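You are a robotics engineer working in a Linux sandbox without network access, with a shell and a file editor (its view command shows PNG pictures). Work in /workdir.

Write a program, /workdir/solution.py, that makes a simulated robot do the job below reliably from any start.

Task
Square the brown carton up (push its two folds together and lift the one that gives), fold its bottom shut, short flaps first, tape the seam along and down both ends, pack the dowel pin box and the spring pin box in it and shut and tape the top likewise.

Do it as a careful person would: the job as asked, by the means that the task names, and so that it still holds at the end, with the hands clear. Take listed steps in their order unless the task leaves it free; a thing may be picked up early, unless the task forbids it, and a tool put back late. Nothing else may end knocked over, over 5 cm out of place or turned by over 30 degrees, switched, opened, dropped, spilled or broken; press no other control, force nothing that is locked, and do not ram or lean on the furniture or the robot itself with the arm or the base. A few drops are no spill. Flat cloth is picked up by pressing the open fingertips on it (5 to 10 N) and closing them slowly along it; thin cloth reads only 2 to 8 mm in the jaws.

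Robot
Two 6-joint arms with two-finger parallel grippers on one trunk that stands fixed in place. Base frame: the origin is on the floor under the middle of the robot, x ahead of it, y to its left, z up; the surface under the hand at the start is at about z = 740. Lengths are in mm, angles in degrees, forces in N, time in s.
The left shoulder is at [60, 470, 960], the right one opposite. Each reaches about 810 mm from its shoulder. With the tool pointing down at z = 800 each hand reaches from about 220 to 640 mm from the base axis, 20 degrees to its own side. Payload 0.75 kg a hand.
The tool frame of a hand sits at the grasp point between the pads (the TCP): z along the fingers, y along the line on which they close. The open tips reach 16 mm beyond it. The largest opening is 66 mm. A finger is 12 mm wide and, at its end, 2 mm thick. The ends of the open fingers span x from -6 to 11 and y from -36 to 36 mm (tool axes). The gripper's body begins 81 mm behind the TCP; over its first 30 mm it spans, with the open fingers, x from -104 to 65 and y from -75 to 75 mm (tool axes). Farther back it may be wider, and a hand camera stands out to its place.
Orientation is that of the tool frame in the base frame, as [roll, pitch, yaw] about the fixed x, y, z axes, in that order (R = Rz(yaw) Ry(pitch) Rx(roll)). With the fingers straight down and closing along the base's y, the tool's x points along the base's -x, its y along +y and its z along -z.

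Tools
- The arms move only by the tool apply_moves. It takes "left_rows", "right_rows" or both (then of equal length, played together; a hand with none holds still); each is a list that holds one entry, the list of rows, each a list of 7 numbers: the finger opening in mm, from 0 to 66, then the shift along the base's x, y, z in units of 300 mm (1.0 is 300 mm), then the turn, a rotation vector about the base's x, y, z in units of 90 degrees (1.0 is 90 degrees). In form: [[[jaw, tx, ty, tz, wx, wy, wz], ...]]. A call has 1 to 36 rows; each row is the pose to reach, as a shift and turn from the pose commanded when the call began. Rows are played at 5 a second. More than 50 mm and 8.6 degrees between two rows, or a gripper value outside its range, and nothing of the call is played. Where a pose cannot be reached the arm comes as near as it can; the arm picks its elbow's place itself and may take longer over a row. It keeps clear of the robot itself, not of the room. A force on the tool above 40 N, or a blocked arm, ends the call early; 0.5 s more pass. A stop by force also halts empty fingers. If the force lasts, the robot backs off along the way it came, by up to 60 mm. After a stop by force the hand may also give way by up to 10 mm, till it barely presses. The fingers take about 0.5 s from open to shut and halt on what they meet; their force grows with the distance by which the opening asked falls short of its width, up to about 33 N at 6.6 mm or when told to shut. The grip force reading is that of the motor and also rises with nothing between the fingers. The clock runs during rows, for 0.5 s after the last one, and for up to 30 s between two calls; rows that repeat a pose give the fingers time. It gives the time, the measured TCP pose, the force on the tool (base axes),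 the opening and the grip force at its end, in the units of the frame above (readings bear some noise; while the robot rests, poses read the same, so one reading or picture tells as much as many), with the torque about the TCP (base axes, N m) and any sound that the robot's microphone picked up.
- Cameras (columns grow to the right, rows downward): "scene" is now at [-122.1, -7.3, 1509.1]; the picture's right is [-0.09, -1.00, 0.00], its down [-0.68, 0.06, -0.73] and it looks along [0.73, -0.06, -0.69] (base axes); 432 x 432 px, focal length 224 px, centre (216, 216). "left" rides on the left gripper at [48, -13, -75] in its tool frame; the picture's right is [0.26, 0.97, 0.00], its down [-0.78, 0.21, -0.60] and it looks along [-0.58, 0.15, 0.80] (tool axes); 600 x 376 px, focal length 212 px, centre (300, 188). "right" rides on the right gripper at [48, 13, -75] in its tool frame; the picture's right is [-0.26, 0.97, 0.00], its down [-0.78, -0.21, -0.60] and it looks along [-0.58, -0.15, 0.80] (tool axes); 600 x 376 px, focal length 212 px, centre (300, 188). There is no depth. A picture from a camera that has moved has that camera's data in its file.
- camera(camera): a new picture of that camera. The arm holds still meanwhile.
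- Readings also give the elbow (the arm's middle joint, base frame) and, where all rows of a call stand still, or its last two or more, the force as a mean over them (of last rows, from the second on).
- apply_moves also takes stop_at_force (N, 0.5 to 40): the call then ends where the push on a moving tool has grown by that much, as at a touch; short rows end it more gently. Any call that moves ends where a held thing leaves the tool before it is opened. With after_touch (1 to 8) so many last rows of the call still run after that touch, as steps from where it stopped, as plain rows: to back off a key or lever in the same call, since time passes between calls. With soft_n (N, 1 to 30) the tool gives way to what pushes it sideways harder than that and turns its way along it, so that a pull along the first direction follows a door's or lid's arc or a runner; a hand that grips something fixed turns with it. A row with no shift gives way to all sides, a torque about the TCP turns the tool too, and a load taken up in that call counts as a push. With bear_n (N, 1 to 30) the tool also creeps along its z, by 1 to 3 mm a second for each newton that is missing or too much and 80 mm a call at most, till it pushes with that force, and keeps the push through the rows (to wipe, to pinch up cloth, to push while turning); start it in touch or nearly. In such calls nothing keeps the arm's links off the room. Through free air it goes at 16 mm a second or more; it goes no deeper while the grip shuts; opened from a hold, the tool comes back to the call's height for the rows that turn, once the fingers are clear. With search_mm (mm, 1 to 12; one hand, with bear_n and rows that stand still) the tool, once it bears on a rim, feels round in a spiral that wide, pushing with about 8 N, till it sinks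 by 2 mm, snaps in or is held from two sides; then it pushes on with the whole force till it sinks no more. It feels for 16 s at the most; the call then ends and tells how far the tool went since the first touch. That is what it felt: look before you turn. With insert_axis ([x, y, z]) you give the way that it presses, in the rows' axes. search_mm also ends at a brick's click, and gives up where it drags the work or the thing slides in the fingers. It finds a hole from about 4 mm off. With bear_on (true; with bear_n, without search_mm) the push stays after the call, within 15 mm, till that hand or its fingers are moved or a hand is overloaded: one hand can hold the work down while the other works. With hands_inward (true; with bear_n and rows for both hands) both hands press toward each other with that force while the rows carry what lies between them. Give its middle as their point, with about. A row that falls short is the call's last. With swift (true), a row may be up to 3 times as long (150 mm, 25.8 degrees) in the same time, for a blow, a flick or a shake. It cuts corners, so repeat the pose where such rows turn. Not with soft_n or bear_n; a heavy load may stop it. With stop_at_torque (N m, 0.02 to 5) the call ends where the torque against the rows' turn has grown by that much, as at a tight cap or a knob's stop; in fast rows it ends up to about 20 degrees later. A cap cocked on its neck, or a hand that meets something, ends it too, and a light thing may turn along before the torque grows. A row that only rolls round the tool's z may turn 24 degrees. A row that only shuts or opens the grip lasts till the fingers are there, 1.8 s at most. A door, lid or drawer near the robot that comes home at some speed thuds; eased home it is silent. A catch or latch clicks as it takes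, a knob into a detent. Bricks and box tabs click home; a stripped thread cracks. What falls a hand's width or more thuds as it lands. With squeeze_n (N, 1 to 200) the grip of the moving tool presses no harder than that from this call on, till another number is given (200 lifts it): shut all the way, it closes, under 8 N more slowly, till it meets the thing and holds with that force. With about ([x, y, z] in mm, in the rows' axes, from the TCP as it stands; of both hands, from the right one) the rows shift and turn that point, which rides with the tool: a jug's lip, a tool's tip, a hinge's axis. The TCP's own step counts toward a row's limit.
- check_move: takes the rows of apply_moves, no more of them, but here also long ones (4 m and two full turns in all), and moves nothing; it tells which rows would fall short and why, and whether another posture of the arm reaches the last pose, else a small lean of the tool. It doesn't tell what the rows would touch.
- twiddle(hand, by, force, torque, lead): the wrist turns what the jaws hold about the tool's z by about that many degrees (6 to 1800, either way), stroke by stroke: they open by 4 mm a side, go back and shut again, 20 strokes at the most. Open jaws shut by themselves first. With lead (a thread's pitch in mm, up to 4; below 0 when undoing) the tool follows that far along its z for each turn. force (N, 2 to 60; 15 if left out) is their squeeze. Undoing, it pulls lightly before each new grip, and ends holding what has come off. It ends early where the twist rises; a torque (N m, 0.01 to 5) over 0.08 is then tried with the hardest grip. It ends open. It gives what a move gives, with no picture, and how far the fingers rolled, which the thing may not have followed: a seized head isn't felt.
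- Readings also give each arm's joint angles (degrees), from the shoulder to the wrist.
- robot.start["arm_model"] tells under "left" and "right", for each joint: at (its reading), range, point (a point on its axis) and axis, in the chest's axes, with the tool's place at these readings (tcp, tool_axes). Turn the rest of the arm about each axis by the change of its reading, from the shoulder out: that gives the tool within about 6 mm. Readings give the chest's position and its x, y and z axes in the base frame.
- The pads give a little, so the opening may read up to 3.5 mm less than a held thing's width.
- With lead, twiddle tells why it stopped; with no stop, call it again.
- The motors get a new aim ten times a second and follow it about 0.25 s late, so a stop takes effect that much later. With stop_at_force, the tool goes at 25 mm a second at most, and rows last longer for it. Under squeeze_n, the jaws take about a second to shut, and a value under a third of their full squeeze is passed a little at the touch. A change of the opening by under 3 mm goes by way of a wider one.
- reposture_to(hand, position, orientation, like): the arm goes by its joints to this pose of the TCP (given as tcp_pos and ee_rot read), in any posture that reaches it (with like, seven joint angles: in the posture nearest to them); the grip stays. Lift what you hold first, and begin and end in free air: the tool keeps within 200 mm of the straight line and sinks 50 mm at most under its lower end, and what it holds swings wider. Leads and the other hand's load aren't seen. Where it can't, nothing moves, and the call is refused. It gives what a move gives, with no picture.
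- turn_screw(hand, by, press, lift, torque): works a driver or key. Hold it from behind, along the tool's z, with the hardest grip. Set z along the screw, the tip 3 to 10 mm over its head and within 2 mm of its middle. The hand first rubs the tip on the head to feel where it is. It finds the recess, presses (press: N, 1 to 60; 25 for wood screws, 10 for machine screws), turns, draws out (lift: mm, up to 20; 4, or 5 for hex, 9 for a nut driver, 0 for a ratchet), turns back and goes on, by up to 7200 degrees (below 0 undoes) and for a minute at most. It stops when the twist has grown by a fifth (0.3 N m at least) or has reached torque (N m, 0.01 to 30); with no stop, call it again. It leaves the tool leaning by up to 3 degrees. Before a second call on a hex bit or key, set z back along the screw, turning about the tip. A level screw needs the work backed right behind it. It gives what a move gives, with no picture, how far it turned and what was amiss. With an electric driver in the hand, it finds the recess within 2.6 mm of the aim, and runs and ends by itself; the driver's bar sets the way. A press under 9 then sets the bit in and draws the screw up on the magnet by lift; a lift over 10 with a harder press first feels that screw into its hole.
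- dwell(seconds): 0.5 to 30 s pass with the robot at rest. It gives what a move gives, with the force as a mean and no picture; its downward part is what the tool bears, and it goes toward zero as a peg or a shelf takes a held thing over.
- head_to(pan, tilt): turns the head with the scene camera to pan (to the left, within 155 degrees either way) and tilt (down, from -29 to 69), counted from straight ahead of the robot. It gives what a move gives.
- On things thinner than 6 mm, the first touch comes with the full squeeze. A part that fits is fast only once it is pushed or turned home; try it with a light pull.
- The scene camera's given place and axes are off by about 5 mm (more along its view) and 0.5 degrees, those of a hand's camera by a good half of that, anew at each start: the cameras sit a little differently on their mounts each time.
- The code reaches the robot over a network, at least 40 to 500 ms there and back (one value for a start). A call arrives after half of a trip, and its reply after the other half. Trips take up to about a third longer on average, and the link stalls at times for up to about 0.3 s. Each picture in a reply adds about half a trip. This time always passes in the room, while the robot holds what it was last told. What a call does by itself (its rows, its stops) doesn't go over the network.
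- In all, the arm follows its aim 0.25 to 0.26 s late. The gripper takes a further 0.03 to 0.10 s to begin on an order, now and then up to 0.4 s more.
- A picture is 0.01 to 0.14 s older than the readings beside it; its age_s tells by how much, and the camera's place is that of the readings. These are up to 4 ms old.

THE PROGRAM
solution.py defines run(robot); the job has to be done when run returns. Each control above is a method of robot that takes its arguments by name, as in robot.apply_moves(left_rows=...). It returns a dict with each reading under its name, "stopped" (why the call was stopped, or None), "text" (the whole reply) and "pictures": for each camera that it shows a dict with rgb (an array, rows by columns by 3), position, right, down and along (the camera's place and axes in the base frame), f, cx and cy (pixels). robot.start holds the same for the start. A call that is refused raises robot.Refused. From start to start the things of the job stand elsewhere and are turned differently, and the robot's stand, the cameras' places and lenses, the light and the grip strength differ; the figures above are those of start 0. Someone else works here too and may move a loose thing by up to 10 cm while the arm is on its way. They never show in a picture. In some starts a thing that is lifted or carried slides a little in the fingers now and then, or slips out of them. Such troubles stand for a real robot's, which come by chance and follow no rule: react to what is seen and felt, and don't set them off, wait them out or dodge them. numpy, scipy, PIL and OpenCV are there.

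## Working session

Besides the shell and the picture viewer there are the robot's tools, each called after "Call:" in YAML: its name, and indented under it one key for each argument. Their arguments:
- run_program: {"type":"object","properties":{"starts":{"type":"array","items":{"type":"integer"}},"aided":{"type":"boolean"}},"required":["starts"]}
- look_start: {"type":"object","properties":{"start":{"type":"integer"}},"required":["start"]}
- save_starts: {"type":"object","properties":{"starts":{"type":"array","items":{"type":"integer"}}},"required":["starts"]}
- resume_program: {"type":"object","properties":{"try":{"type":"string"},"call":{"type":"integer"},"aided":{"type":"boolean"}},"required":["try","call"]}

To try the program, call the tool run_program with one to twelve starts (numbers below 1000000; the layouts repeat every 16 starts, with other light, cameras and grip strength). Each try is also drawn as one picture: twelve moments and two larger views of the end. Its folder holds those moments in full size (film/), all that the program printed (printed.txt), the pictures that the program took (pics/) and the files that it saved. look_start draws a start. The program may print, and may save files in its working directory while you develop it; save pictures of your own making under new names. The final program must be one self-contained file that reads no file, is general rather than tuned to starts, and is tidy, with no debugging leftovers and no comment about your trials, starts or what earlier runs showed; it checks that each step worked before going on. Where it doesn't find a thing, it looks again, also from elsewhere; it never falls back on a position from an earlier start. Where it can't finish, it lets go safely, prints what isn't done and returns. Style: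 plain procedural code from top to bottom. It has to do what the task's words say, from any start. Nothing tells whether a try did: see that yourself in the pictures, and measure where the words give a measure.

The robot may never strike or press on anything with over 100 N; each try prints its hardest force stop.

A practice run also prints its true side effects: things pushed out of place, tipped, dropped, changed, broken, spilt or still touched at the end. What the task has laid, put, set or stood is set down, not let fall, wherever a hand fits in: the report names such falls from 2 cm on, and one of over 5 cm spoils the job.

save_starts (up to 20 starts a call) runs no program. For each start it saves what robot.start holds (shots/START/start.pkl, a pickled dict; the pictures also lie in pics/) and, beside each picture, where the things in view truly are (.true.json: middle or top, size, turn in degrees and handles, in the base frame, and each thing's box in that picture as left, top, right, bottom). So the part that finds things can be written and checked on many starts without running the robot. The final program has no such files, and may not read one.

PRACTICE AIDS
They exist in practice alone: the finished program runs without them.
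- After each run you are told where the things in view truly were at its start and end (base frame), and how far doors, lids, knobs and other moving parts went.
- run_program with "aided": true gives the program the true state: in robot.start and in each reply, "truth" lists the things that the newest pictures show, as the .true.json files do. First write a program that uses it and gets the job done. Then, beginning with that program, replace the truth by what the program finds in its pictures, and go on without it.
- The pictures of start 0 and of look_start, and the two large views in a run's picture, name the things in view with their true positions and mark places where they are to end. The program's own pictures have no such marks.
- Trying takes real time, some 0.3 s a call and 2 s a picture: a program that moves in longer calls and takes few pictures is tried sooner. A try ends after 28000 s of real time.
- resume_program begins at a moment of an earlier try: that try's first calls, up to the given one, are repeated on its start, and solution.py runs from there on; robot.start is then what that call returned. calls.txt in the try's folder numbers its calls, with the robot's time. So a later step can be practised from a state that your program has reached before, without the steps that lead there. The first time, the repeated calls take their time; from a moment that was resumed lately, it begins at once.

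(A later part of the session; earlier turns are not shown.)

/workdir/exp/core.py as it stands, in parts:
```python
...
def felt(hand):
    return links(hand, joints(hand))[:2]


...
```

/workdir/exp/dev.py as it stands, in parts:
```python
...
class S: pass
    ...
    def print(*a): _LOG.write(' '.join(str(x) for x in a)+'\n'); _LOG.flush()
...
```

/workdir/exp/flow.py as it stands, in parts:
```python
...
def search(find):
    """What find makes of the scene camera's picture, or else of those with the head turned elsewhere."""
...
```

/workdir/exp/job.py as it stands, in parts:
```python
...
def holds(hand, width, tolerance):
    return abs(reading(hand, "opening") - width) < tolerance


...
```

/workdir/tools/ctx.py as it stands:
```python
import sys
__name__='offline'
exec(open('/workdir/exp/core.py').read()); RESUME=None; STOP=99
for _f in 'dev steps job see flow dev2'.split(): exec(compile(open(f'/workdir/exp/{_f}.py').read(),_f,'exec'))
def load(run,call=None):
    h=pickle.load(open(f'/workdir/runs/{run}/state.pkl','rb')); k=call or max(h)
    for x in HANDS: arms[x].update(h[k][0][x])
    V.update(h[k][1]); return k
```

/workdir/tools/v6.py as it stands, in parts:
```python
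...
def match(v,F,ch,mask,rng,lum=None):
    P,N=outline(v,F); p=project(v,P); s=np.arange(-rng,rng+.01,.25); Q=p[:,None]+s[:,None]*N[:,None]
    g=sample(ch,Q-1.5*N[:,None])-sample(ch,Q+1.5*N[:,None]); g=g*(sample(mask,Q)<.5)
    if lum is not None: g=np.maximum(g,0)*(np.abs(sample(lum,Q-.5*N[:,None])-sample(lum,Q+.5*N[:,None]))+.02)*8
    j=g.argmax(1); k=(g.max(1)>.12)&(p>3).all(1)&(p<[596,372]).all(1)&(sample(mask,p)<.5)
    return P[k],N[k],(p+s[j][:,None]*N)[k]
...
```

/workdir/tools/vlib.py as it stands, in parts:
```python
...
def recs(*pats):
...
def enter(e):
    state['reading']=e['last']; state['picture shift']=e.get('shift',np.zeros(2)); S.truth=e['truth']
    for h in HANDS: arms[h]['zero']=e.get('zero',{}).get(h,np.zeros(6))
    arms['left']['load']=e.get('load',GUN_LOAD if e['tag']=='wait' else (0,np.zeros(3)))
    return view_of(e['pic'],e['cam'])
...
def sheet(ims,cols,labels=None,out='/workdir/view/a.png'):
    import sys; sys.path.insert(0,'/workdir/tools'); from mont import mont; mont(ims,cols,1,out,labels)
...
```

View /workdir/view/a.png

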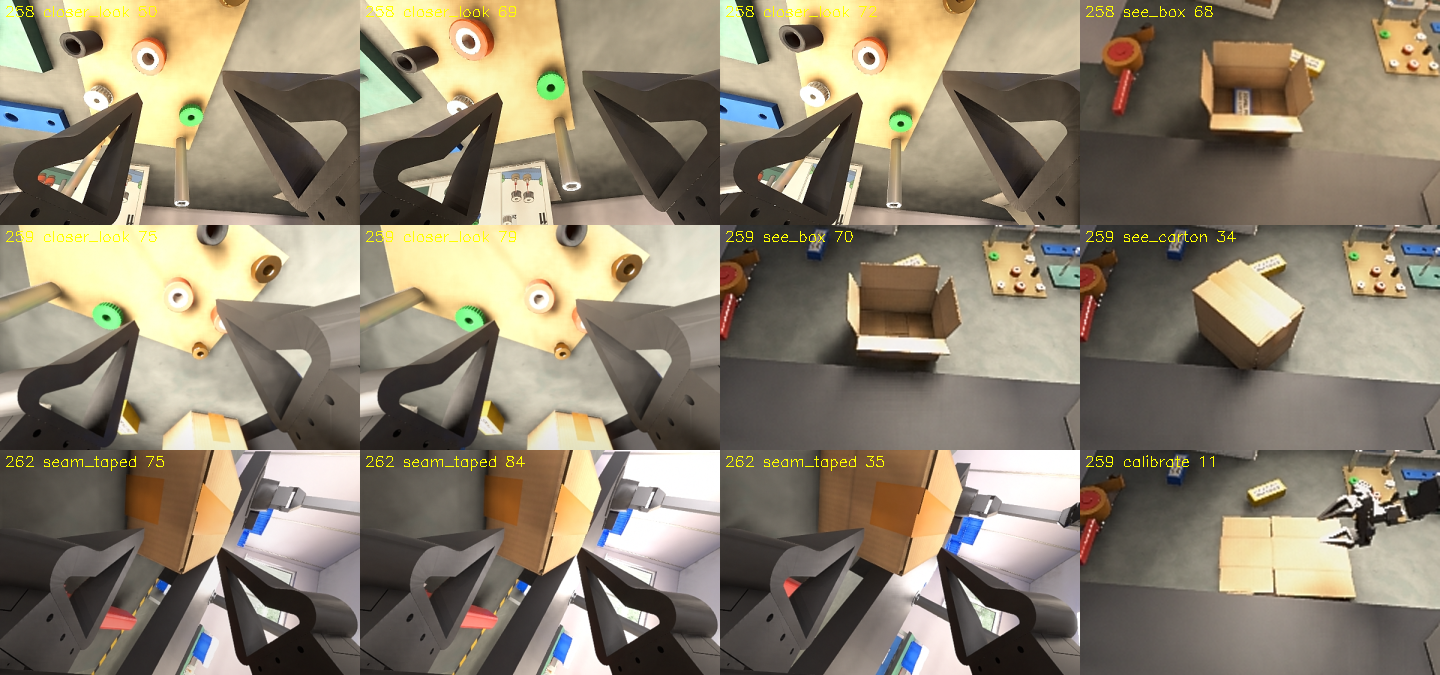

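```bash
cd /workdir && sed -n '/^== 15/,$p' runs/099_start262/log.txt | grep -E "hold |felt|~|tape|fit" | sed -n '1,4p;28,62p' | cut -c1-130; cat > /tmp/a.py <<'E'
exec(open('/workdir/tools/vlib.py').read())
ims=[]
R=recs('099_start259','099_start258')
for run,i in(('099_start259',1),('099_start259',3),('099_start258',1)):
    e=[e for e in R if e['run']==run and e['tag']=='see_carton' and e.get('stage')==6][i]; v=enter(e)
    ims.append(cv2.resize(v['rgb'][185:275,185:285,::-1].astype(np.uint8),None,fx=4.5,fy=4.5,interpolation=cv2.INTER_CUBIC))
sheet(ims,3)
E
python /tmp/a.py
```

```text
   fit (314,10,45,93,85,53,89,51) 0.01 | e(-6,0,1) z792 th88 bt=50 ft=50 lt=88 rt=94
[606] (90, 45, 10, 25)b(-1,-1,-1) felt(91,26,46) true(80,37,50) al10 gz(-8,-3)
   hold (136,28,131) (3,0,5) true (139,17,133)(2,-2,2) (12609,13192)
[609] (-115, 60, 78, 25)b(2,2,-1) felt(-117,23,61) true(-118,26,67) al78 gz(-4,-1)
[629] (62, -8, 8)b(2,3,-17) felt(60,-3,-9) true(48,5,12) al2 gz(-7,4)
   ~rip
[630] (76, -8, 4)b(2,2,-16) felt(74,-2,-9) true(63,7,12) al-1 gz(-6,4)
   ~rip
[631] (84, -8, 4)b(1,2,-15) felt(83,-2,-10) true(71,11,11) al-1 gz(-6,5)
[632] (92, -8, 4)b(3,3,-15) felt(89,-3,-10) true(77,10,13) al-2 gz(-6,5)
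[633] (100, -8, 4)b(3,3,-15) felt(97,-3,-10) true(86,10,13) al-2 gz(-6,5)
   ~rip
[634] (108, -8, 4)b(3,4,-15) felt(105,-4,-10) true(94,9,12) al-2 gz(-6,5)
[635] (116, -8, 4)b(1,1,-15) felt(115,-1,-11) true(103,12,13) al-2 gz(-6,5)
[636] (124, -8, 4)b(-1,0,-6) felt(125,0,-20) true(113,13,1) al0 gz(-6,4)
[637] (124, -12, 3)b(-3,1,-1) felt(127,-1,-28) true(116,13,-12) al1 gz(-6,3)
[638] (102, -12, 3)b(-24,10,-6) felt(126,-10,-24) true(116,13,-12) al3 gz(-6,1)
[639] (102, -12, 3)b(-14,5,-1) felt(125,-5,-29) true(115,19,-17) al4 gz(-4,2)
[640] (102, -42, 3)b(-13,5,-4) felt(124,-5,-56) true(115,18,-45) al3 gz(-4,2)
   ~snap
[642] (114, -44, 78)b(-16,10,-14) felt(139,-10,-48) true(138,10,-43) al81 gz(0,2)
[643] (100, 110, 60, 200)b(-2,-1,1) felt(112,201,91) true(102,222,96) al62 gz(0,4)
   fit (314,11,45,92,89,86,92,92) 0.01 | e(-5,-1,1) z792 th87 bt=90 ft=90 lt=90 rt=94
   tape (31,35,38,42,46,50,54,56,56,57,58,55,60) (-9,-9,-10,-12,-13,-13,-14) gaps 0 near 0.70 far 0.05
Trouble while taping the top: the tape is not all there
   fit (314,10,45,92,89,85,93,92) 0.01 | e(-6,-1,1) z792 th87 bt=90 ft=90 lt=90 rt=94
[707] (90, 45, 10, 25)b(1,0,-1) felt(89,25,46) true(79,39,50) al10 gz(-7,-3)
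   hold (137,28,131) (3,0,5) true (141,17,131)(1,-2,2) (12859,13334)
[710] (-115, 60, 78, 25)b(1,3,-2) felt(-116,22,62) true(-117,26,67) al78 gz(-6,-1)
   hold (135,33,132) (-1,-1,3) true (134,30,129)(-1,-2,1) (8144,8553)
[713] (-140, -56, 94, -4)b(-2,4,-4) felt(-138,-8,-52) true(-141,-3,-45) al94 gz(-2,-1)
[714] (-112, -54, 94, -4)b(2,-2,-1) felt(-114,-2,-53) true(-116,5,-46) al94 gz(-3,0)
   ~rip
[715] (-86, -46, 94, -4)b(18,-5,0) felt(-104,1,-46) true(-116,6,-42) al89 gz(-2,0)
   ~rip
[716] (-86, -2, 94, -4)b(12,0,-4) felt(-98,-4,2) true(-111,1,6) al89 gz(-1,-1)
[717] (-86, 6, 94, -4)b(1,2,-3) felt(-87,-6,9) true(-98,-2,12) al91 gz(0,-1)
   ~rip
[718] (-76, -8, 78)b(3,6,-14) felt(-79,-6,6) true(-91,2,12) al76 gz(-2,-1)
```

View /workdir/view/a.png

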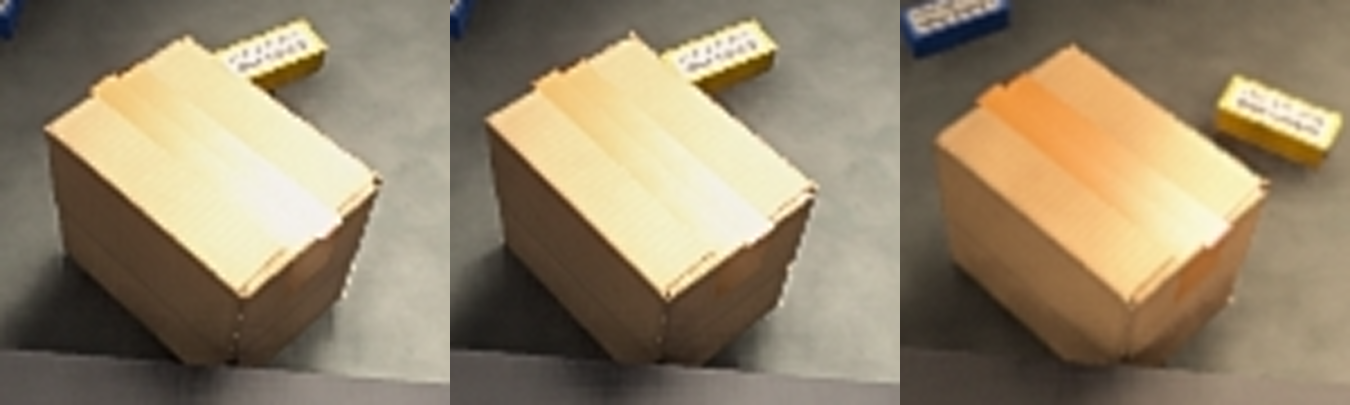

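```bash
cd /workdir && cat > tools/far.py <<'E'
import re,glob,sys
for pat in sys.argv[1:]:
  for d in sorted(glob.glob(f'/workdir/runs/{pat}*')):
    L=open(d+'/log.txt').read().split('\n'); stg=0; row=None
    for i,l in enumerate(L):
        if l.startswith('== '): stg=l.split()[1]
        if '(124, -12, 3)' in l: row=''; 
        if row is not None:
            m=re.search(r'\((102), (-\d+), 3\)b\((-?\d+),(-?\d+),(-?\d+)\) felt\S+ true(\S+) al(-?\d+) gz(\S+)',l)
            if m: row+=f" b{m[3]}"+(f" {m[6]} al{m[7]} gz{m[8]}" if m[2]!='-12' else '')
            if '~' in l: row+=' '+l.strip()[1:2]
            if l.startswith('   tape'): print(d[14:17]+d[23:],stg,row,l[-9:]); row=None
E
python tools/far.py 09[1-9]
```

```text
091216 6  b-18 b-18 (111,8,5) al-8 gz(-4,3) s  far 0.23
091216 6  r b-13 r b-12 (115,5,-38) al1 gz(-3,0) r  far 0.56
091218 6  r b-14 r b-13 (116,6,-39) al2 gz(-3,1) s  far 0.51
091230 6  r b-14 b-3 (94,-3,13) al-9 gz(-8,3) r r  far 0.62
091230 15  r b-24 b-14 r b-13 (114,14,-41) al4 gz(-5,1) s  far 0.59
094231 6  r b-17 r b-15 (118,-8,-47) al7 gz(-9,1) s  far 0.61
094231 15  r b-18 r b-18 (117,-1,-41) al7 gz(-9,1) s  far 0.57
094233 6  r b-17 r b-13 (117,-5,-39) al3 gz(-8,1) s  far 0.61
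094233 15  r b-21 b-15 r b-14 (116,5,-50) al4 gz(-7,1) s s  far 0.69
094235 6  r b-20 b-14 r b-14 (118,-9,-43) al6 gz(-11,0) s  far 0.73
094235 15  r b-24 b-14 r b-14 (115,9,-41) al4 gz(-6,1) s  far 0.69
094236 6  s b-15 r b-13 (115,13,-47) al7 gz(-1,-2) s  far 0.65
094236 6  r b-15 r b-13 (117,1,-55) al9 gz(-6,1) s  far 0.64
094236 15  b0 b0 b1 (114,-1,32) al2 gz(-8,2)  far 0.02
094236 15  b0 b0 b1 (121,-1,31) al4 gz(-8,2)  far 0.01
094237 6  r b-16 r b-16 (118,-14,-53) al7 gz(-11,1) s  far 0.49
094237 15  r b-18 b-15 r b-14 (117,6,-52) al6 gz(-7,1) s  far 0.55
094239 6  r b-17 r b-17 (117,-1,-34) al-0 gz(-7,1) r  far 0.60
094239 15  r b-24 b-14 r b-14 (115,15,-40) al1 gz(-3,1) r  far 0.62
098256 6  r b-17 r b-16 (118,-4,-46) al4 gz(-9,2) s  far 0.67
098257 6  r b-15 r b-14 (116,-1,-45) al4 gz(-6,1) s  far 0.51
098257 15  r b-16 r b-16 (115,7,-56) al4 gz(-5,1) s  far 0.56
098260 6  r b-17 r b-15 (117,5,-44) al6 gz(-5,0) s  far 0.55
098260 15  r b-20 b-14 r b-14 (116,8,-43) al5 gz(-6,2) s  far 0.72
098268 6  r b-18 r b-16 (118,-6,-53) al6 gz(-9,1) s  far 0.71
098268 15  r b-20 b-14 r b-14 (117,7,-53) al6 gz(-7,1) s  far 0.71
099256 6  r b-15 r b-14 (115,6,-49) al6 gz(-5,1) s  far 0.63
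099256 15  r b-21 b-14 r b-14 (116,10,-52) al6 gz(-6,2) s  far 0.72
099258 6  r b-16 r b-14 (117,-1,-48) al6 gz(-6,1) s  far 0.63
099259 6  r b-18 b-15 r b-14 (117,-4,-41) al3 gz(-9,2) s  far 0.82
099259 6  r b-16 r b-14 (116,0,-43) al4 gz(-5,0) s  far 0.78
099259 6  r b-16 r b-14 (116,2,-43) al4 gz(-4,0) s  far 0.74
099261 6  r b-18 b-14 r b-14 (117,-6,-43) al4 gz(-8,1) s  far 0.55
099262 6  r b-16 r b-14 (115,12,-51) al4 gz(-2,0) s  far 0.53
099262 15  b-24 b-14 b-13 (115,18,-45) al3 gz(-4,2) s  far 0.05
099262 15  b-22 b-14 b-14 (114,26,-46) al4 gz(-1,1) s  far 0.01
099262 15  b-20 b-15 b-15 (114,29,-50) al3 gz(-2,2) s  far 0.06
099273 6  r b-18 r b-16 (117,-8,-43) al4 gz(-8,-1) r  far 0.48
099273 15  r b-22 r b-14 r b-14 (115,10,-46) al4 gz(-6,0) s  far 0.61
```

```bash
cd /workdir && cat > tools/lat.py <<'E'
import re,glob,sys,numpy as np
T=lambda s:np.array(eval(s),float); A={'6':[],'15':[]}
for pat in sys.argv[1:]:
  for d in sorted(glob.glob(f'/workdir/runs/{pat}*')):
    L=open(d+'/log.txt').read().split('\n'); stg=0; r={}; holds=[]
    for l in L:
        if l.startswith('== '): stg=l.split()[1]
        m=re.match(r'   fit .*e(\(\S+\)) z',l)
        if m and not r: ce=T(m[1])
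        m=re.match(r'   hold (\S+) \S+ true (\(\S+?\))',l)
        if m: holds.append(T(m[1])-T(m[2]))
        m=re.search(r'\] \((-?\d+), (-?\d+), (\d+).*felt(\S+) true(\S+) al',l)
        if m:
            k=(int(m[1]),int(m[2]),int(m[3])); r[k]=T(m[5])[1]
        if l.startswith('   tape'):
            try:
                row=[(ce[1]-ce[0])*.707,ce[2],*holds[0],holds[1][1],r[(-86,-46,94)],r[(-35,-8,78)],r[(25,-8,38)],r[(76,-8,4)],r[(124,-12,3)],r[(102,-42,3)]]; A[stg].append(row)
                if '-v' in sys.argv: print(d[14:17]+d[23:],stg,np.round(row).astype(int))
            except Exception: pass
            r={}; holds=[]
print('cartlat cartyaw h0x h0y h0z h1y | near top-35 top25 top76 edge far')
for s,a in A.items(): print(s,len(a),np.round(np.median(a,0),1),'\n  sd',np.round(np.std(a,0),1))
E
python tools/lat.py 094 098 099 -v
```

```text
094231 6 [ 1  0 -1  2 -4  4  7  2  1  1  4 -8]
094231 15 [ 3  0  0 -1 -3  3 10  5  3  2  7 -1]
094233 6 [-1  0 -1  6  0  5  7  3  3  3  6 -5]
094233 15 [ 1  0 -4  6  1  2  5  0  2  2  4  5]
094235 6 [ 0 -1 -2  0  0  1  7  1  0 -1  0 -9]
094235 15 [ 1  0 -4  3 -1 -1  0  2  7  6  9  9]
094236 6 [-1  0 -3  3 -1  0 -1  0  5  4  7 13]
094236 6 [-2  0 -1  1 -1 -1  2  2  5  2  7  1]
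094236 15 [ -1   0  -5   6   0  -2 -10  -5  -2  -2  -2  -1]
094236 15 [-1  0 -3  4  1  1 -8 -6  0 -1 -1 -1]
094237 6 [ -2   1 -10   3  -6   5   4   4   4  -3  -7 -14]
094237 15 [  1   1 -11   9  -6   5   5   3   3  -1   6   6]
094239 6 [ -3   0 -15  21   0  12   5   4   8   6   7  -1]
094239 15 [ -1   0 -15  19   0  11   5   9  12  12  13  15]
098256 6 [-4  0 -5  8  4  4  8  2  4  6  8 -4]
098257 6 [ 4  1 -2 11 -3  4 10  2  4  6  8 -1]
098257 15 [ 5  1 -3 12 -3  3  6  3  4  4 11  7]
098260 6 [ 1  0 -5  1 -6  2  4  4  3  6 10  5]
098260 15 [ 3  0 -6  2 -6  2  4 -4  3  1  7  8]
098268 6 [-4  0 -4  5  3 -1  1  2  5  2  3 -6]
098268 15 [-1  0 -1  3  3  0  4  1  2 -2  7  7]
099256 6 [-2  0 -3  6  3  4  4  1  3  3  9  6]
099256 15 [-1  0 -2  6  4  5  1 -1  1  1  9 10]
099258 6 [-1  0 -7  6 -4  6  4  1  2  2  5 -1]
099259 6 [ 0  0 -5  9 -1  6 10  3  4  0  5 -4]
099259 6 [-1  0 -5 10 -1  2  5  3  6  5  5  0]
099259 6 [ 0  0 -7 11  0  2  7  0  3  1  5  2]
099261 6 [ 1  1 -3  8 -2  4  6  1  3  3  4 -6]
099262 6 [ 2  0 -5 13 -2  1  6  5  4  5  8 12]
099262 15 [ 4  1 -3 11 -2  3  6  3  7  7 13 18]
099262 15 [ 4  1 -4 11  0  3  6  3  6 10 18 26]
099262 15 [ 4  1 -3 13  0  3  9  7 12 11 23 29]
099273 6 [ 1  0 -6  7 -4  3  6  1  4  4  7 -8]
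099273 15 [ 4  0 -6  8 -3  1  4  3  7  6 11 10]
cartlat cartyaw h0x h0y h0z h1y | near top-35 top25 top76 edge far
6 19 [-0.7  0.  -5.   6.  -1.   4.   6.   2.   4.   3.   6.  -1. ] 
  sd [1.9 0.4 3.3 4.9 2.7 2.9 2.7 1.4 1.7 2.5 3.7 6.8]
15 15 [ 1.4  0.  -4.   6.   0.   3.   5.   3.   3.   2.   9.   8. ] 
  sd [2.1 0.5 3.7 5.  2.8 2.9 5.4 4.1 3.9 4.6 6.2 8.7]
```

```bash
cd /workdir && cat > tools/roll.py <<'E'
import re,sys
L=open(f'/workdir/runs/{sys.argv[1]}/log.txt').read().split('\n'); stg=0; o=''
for l in L:
    if l.startswith('== '): stg=l.split()[1]
    if stg!=sys.argv[2]: continue
    m=re.search(r'\] \((-?\d+), (-?\d+), (\d+).*b\((\S+)\) felt(\S+) true\((\S+)\) al',l)
    if m and int(m[1])>=int(sys.argv[3]) and int(m[2])<0: o+=f" {m[6]}/{m[4].split(',')[2]}"
    if '~' in l and o: o+=' '+l.strip()[1:2].upper()
    if l.startswith('   tape'): print(o); o=''
E
python tools/roll.py 099_start262 15 -20; python tools/roll.py 094_start239 15 -20;  python tools/roll.py 099_start273 15 -20; python tools/roll.py 099_start262 6 -20
```

```text
 -32,2,11/-18 R -24,6,13/-15 R -3,7,12/-13 R 24,3,13/-15 R 48,5,12/-17 R 63,7,12/-16 R 71,11,11/-15 77,10,13/-15 86,10,13/-15 R 94,9,12/-15 103,12,13/-15 113,13,1/-6 116,13,-12/-1 116,13,-12/-6 115,19,-17/-1 115,18,-45/-4 S 138,10,-43/-14
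 -34,4,12/-18 R -24,6,13/-15 R -1,6,12/-13 R 25,3,12/-15 R 48,8,13/-16 R 63,10,12/-15 R 72,10,12/-15 79,10,12/-15 R 87,12,13/-15 94,12,13/-15 106,16,10/-12 114,18,-1/-5 115,18,-13/-1 115,22,-19/-3 115,26,-22/-1 114,26,-46/-4 S 139,24,-43/-13
 -37,8,12/-17 R -27,11,13/-15 R -3,12,12/-11 R 25,9,13/-14 R 49,11,13/-16 R 64,11,13/-16 R 73,13,12/-15 80,13,13/-15 R 89,11,12/-16 96,15,14/-14 105,20,9/-9 115,23,-11/-1 115,23,-18/-1 113,26,-19/-3 114,28,-22/-2 114,29,-50/-5 S 142,28,-45/-16
 -34,9,12/-20 R -26,10,12/-17 R -3,12,12/-11 R 22,7,13/-14 R 45,11,12/-14 R 62,12,13/-14 68,12,11/-14 R 77,13,11/-14 85,11,13/-15 R 93,12,11/-15 102,11,13/-14 112,14,2/-7 115,13,-3/-7 R 114,14,-11/-3 114,16,-10/-3 R 115,15,-40/-5 R 134,10,-42/-11
 -31,-7,12/-20 R -21,-2,12/-17 R 1,1,12/-13 R 24,0,13/-14 R 45,2,13/-16 R 61,2,12/-16 67,7,13/-16 R 76,5,12/-16 83,5,12/-16 R 90,5,13/-15 99,5,13/-15 110,4,5/-8 117,6,-5/-2 118,6,-9/-3 R 117,2,-13/-1 116,4,-13/-2 R 116,6,-41/-3 139,-5,-47/-9 S R R R R R -31,3,12/-18 R -21,8,12/-16 R 3,7,12/-14 R 28,3,13/-16 R 50,6,13/-17 R 66,6,11/-17 R 73,8,12/-17 81,8,12/-17 R 88,8,13/-17 97,8,11/-16 109,9,5/-10 116,12,-9/-3 115,11,-17/-1 R 115,9,-17/-2 R 116,10,-19/-1 R 115,10,-46/-4 S 134,2,-43/-11
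 -34,0,12/-16 R -17,4,12/-16 R 0,4,13/-13 R 25,2,12/-14 R 48,4,13/-15 R 64,5,14/-16 R 71,7,14/-16 80,8,11/-15 R 88,6,12/-15 97,8,11/-15 105,8,12/-14 114,8,2/-6 118,8,-6/-6 R 116,10,-18/-2 R 115,12,-51/-3 140,4,-45/-15 S
```

```bash
cd /workdir && ls && wc -l exp/*.py && cat tools/b.sh
```

```text
__pycache__
exp
pics
runs
shots
solution.py
start0
tools
view
    16 exp/c1.py
    14 exp/c2.py
     8 exp/c3.py
   358 exp/core.py
   355 exp/core_old.py
    83 exp/dev.py
    50 exp/dev2.py
    19 exp/e1.py
    22 exp/e10.py
    15 exp/e11.py
     9 exp/e12.py
    11 exp/e13.py
    24 exp/e14.py
    26 exp/e15.py
    13 exp/e16.py
    11 exp/e17.py
     8 exp/e18.py
    29 exp/e19.py
    17 exp/e2.py
     6 exp/e20.py
    16 exp/e21.py
    13 exp/e22.py
     8 exp/e23.py
    14 exp/e24.py
    17 exp/e25.py
    33 exp/e26.py
    35 exp/e27.py
     6 exp/e28.py
     2 exp/e29.py
    27 exp/e3.py
    11 exp/e30.py
    30 exp/e4.py
    21 exp/e5.py
    14 exp/e6.py
    32 exp/e7.py
    18 exp/e8.py
    17 exp/e9.py
   448 exp/flow.py
   395 exp/flow_C.py
   446 exp/flow_D.py
   830 exp/job.py
   648 exp/job_A.py
   701 exp/job_B.py
   751 exp/job_C.py
   814 exp/job_D.py
   226 exp/job_old.py
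    67 exp/kin.py
    89 exp/lib0.py
    78 exp/lib1.py
    55 exp/m1.py
   410 exp/see.py
   370 exp/see_B.py
   402 exp/see_D.py
    55 exp/steps.py
    33 exp/x1.py
    24 exp/x2.py
    22 exp/x3.py
  8272 total
#!/bin/bash
# build: b.sh [STOP [try call]]
cd /workdir
if [ -n "$2" ]; then R="('$2',$3)"; else R=None; fi
(cat exp/core.py; echo "RESUME=$R; STOP=${1:-99}"; cat exp/dev.py exp/steps.py exp/job.py exp/see.py exp/flow.py exp/dev2.py) > solution.py
python -m py_compile solution.py
```

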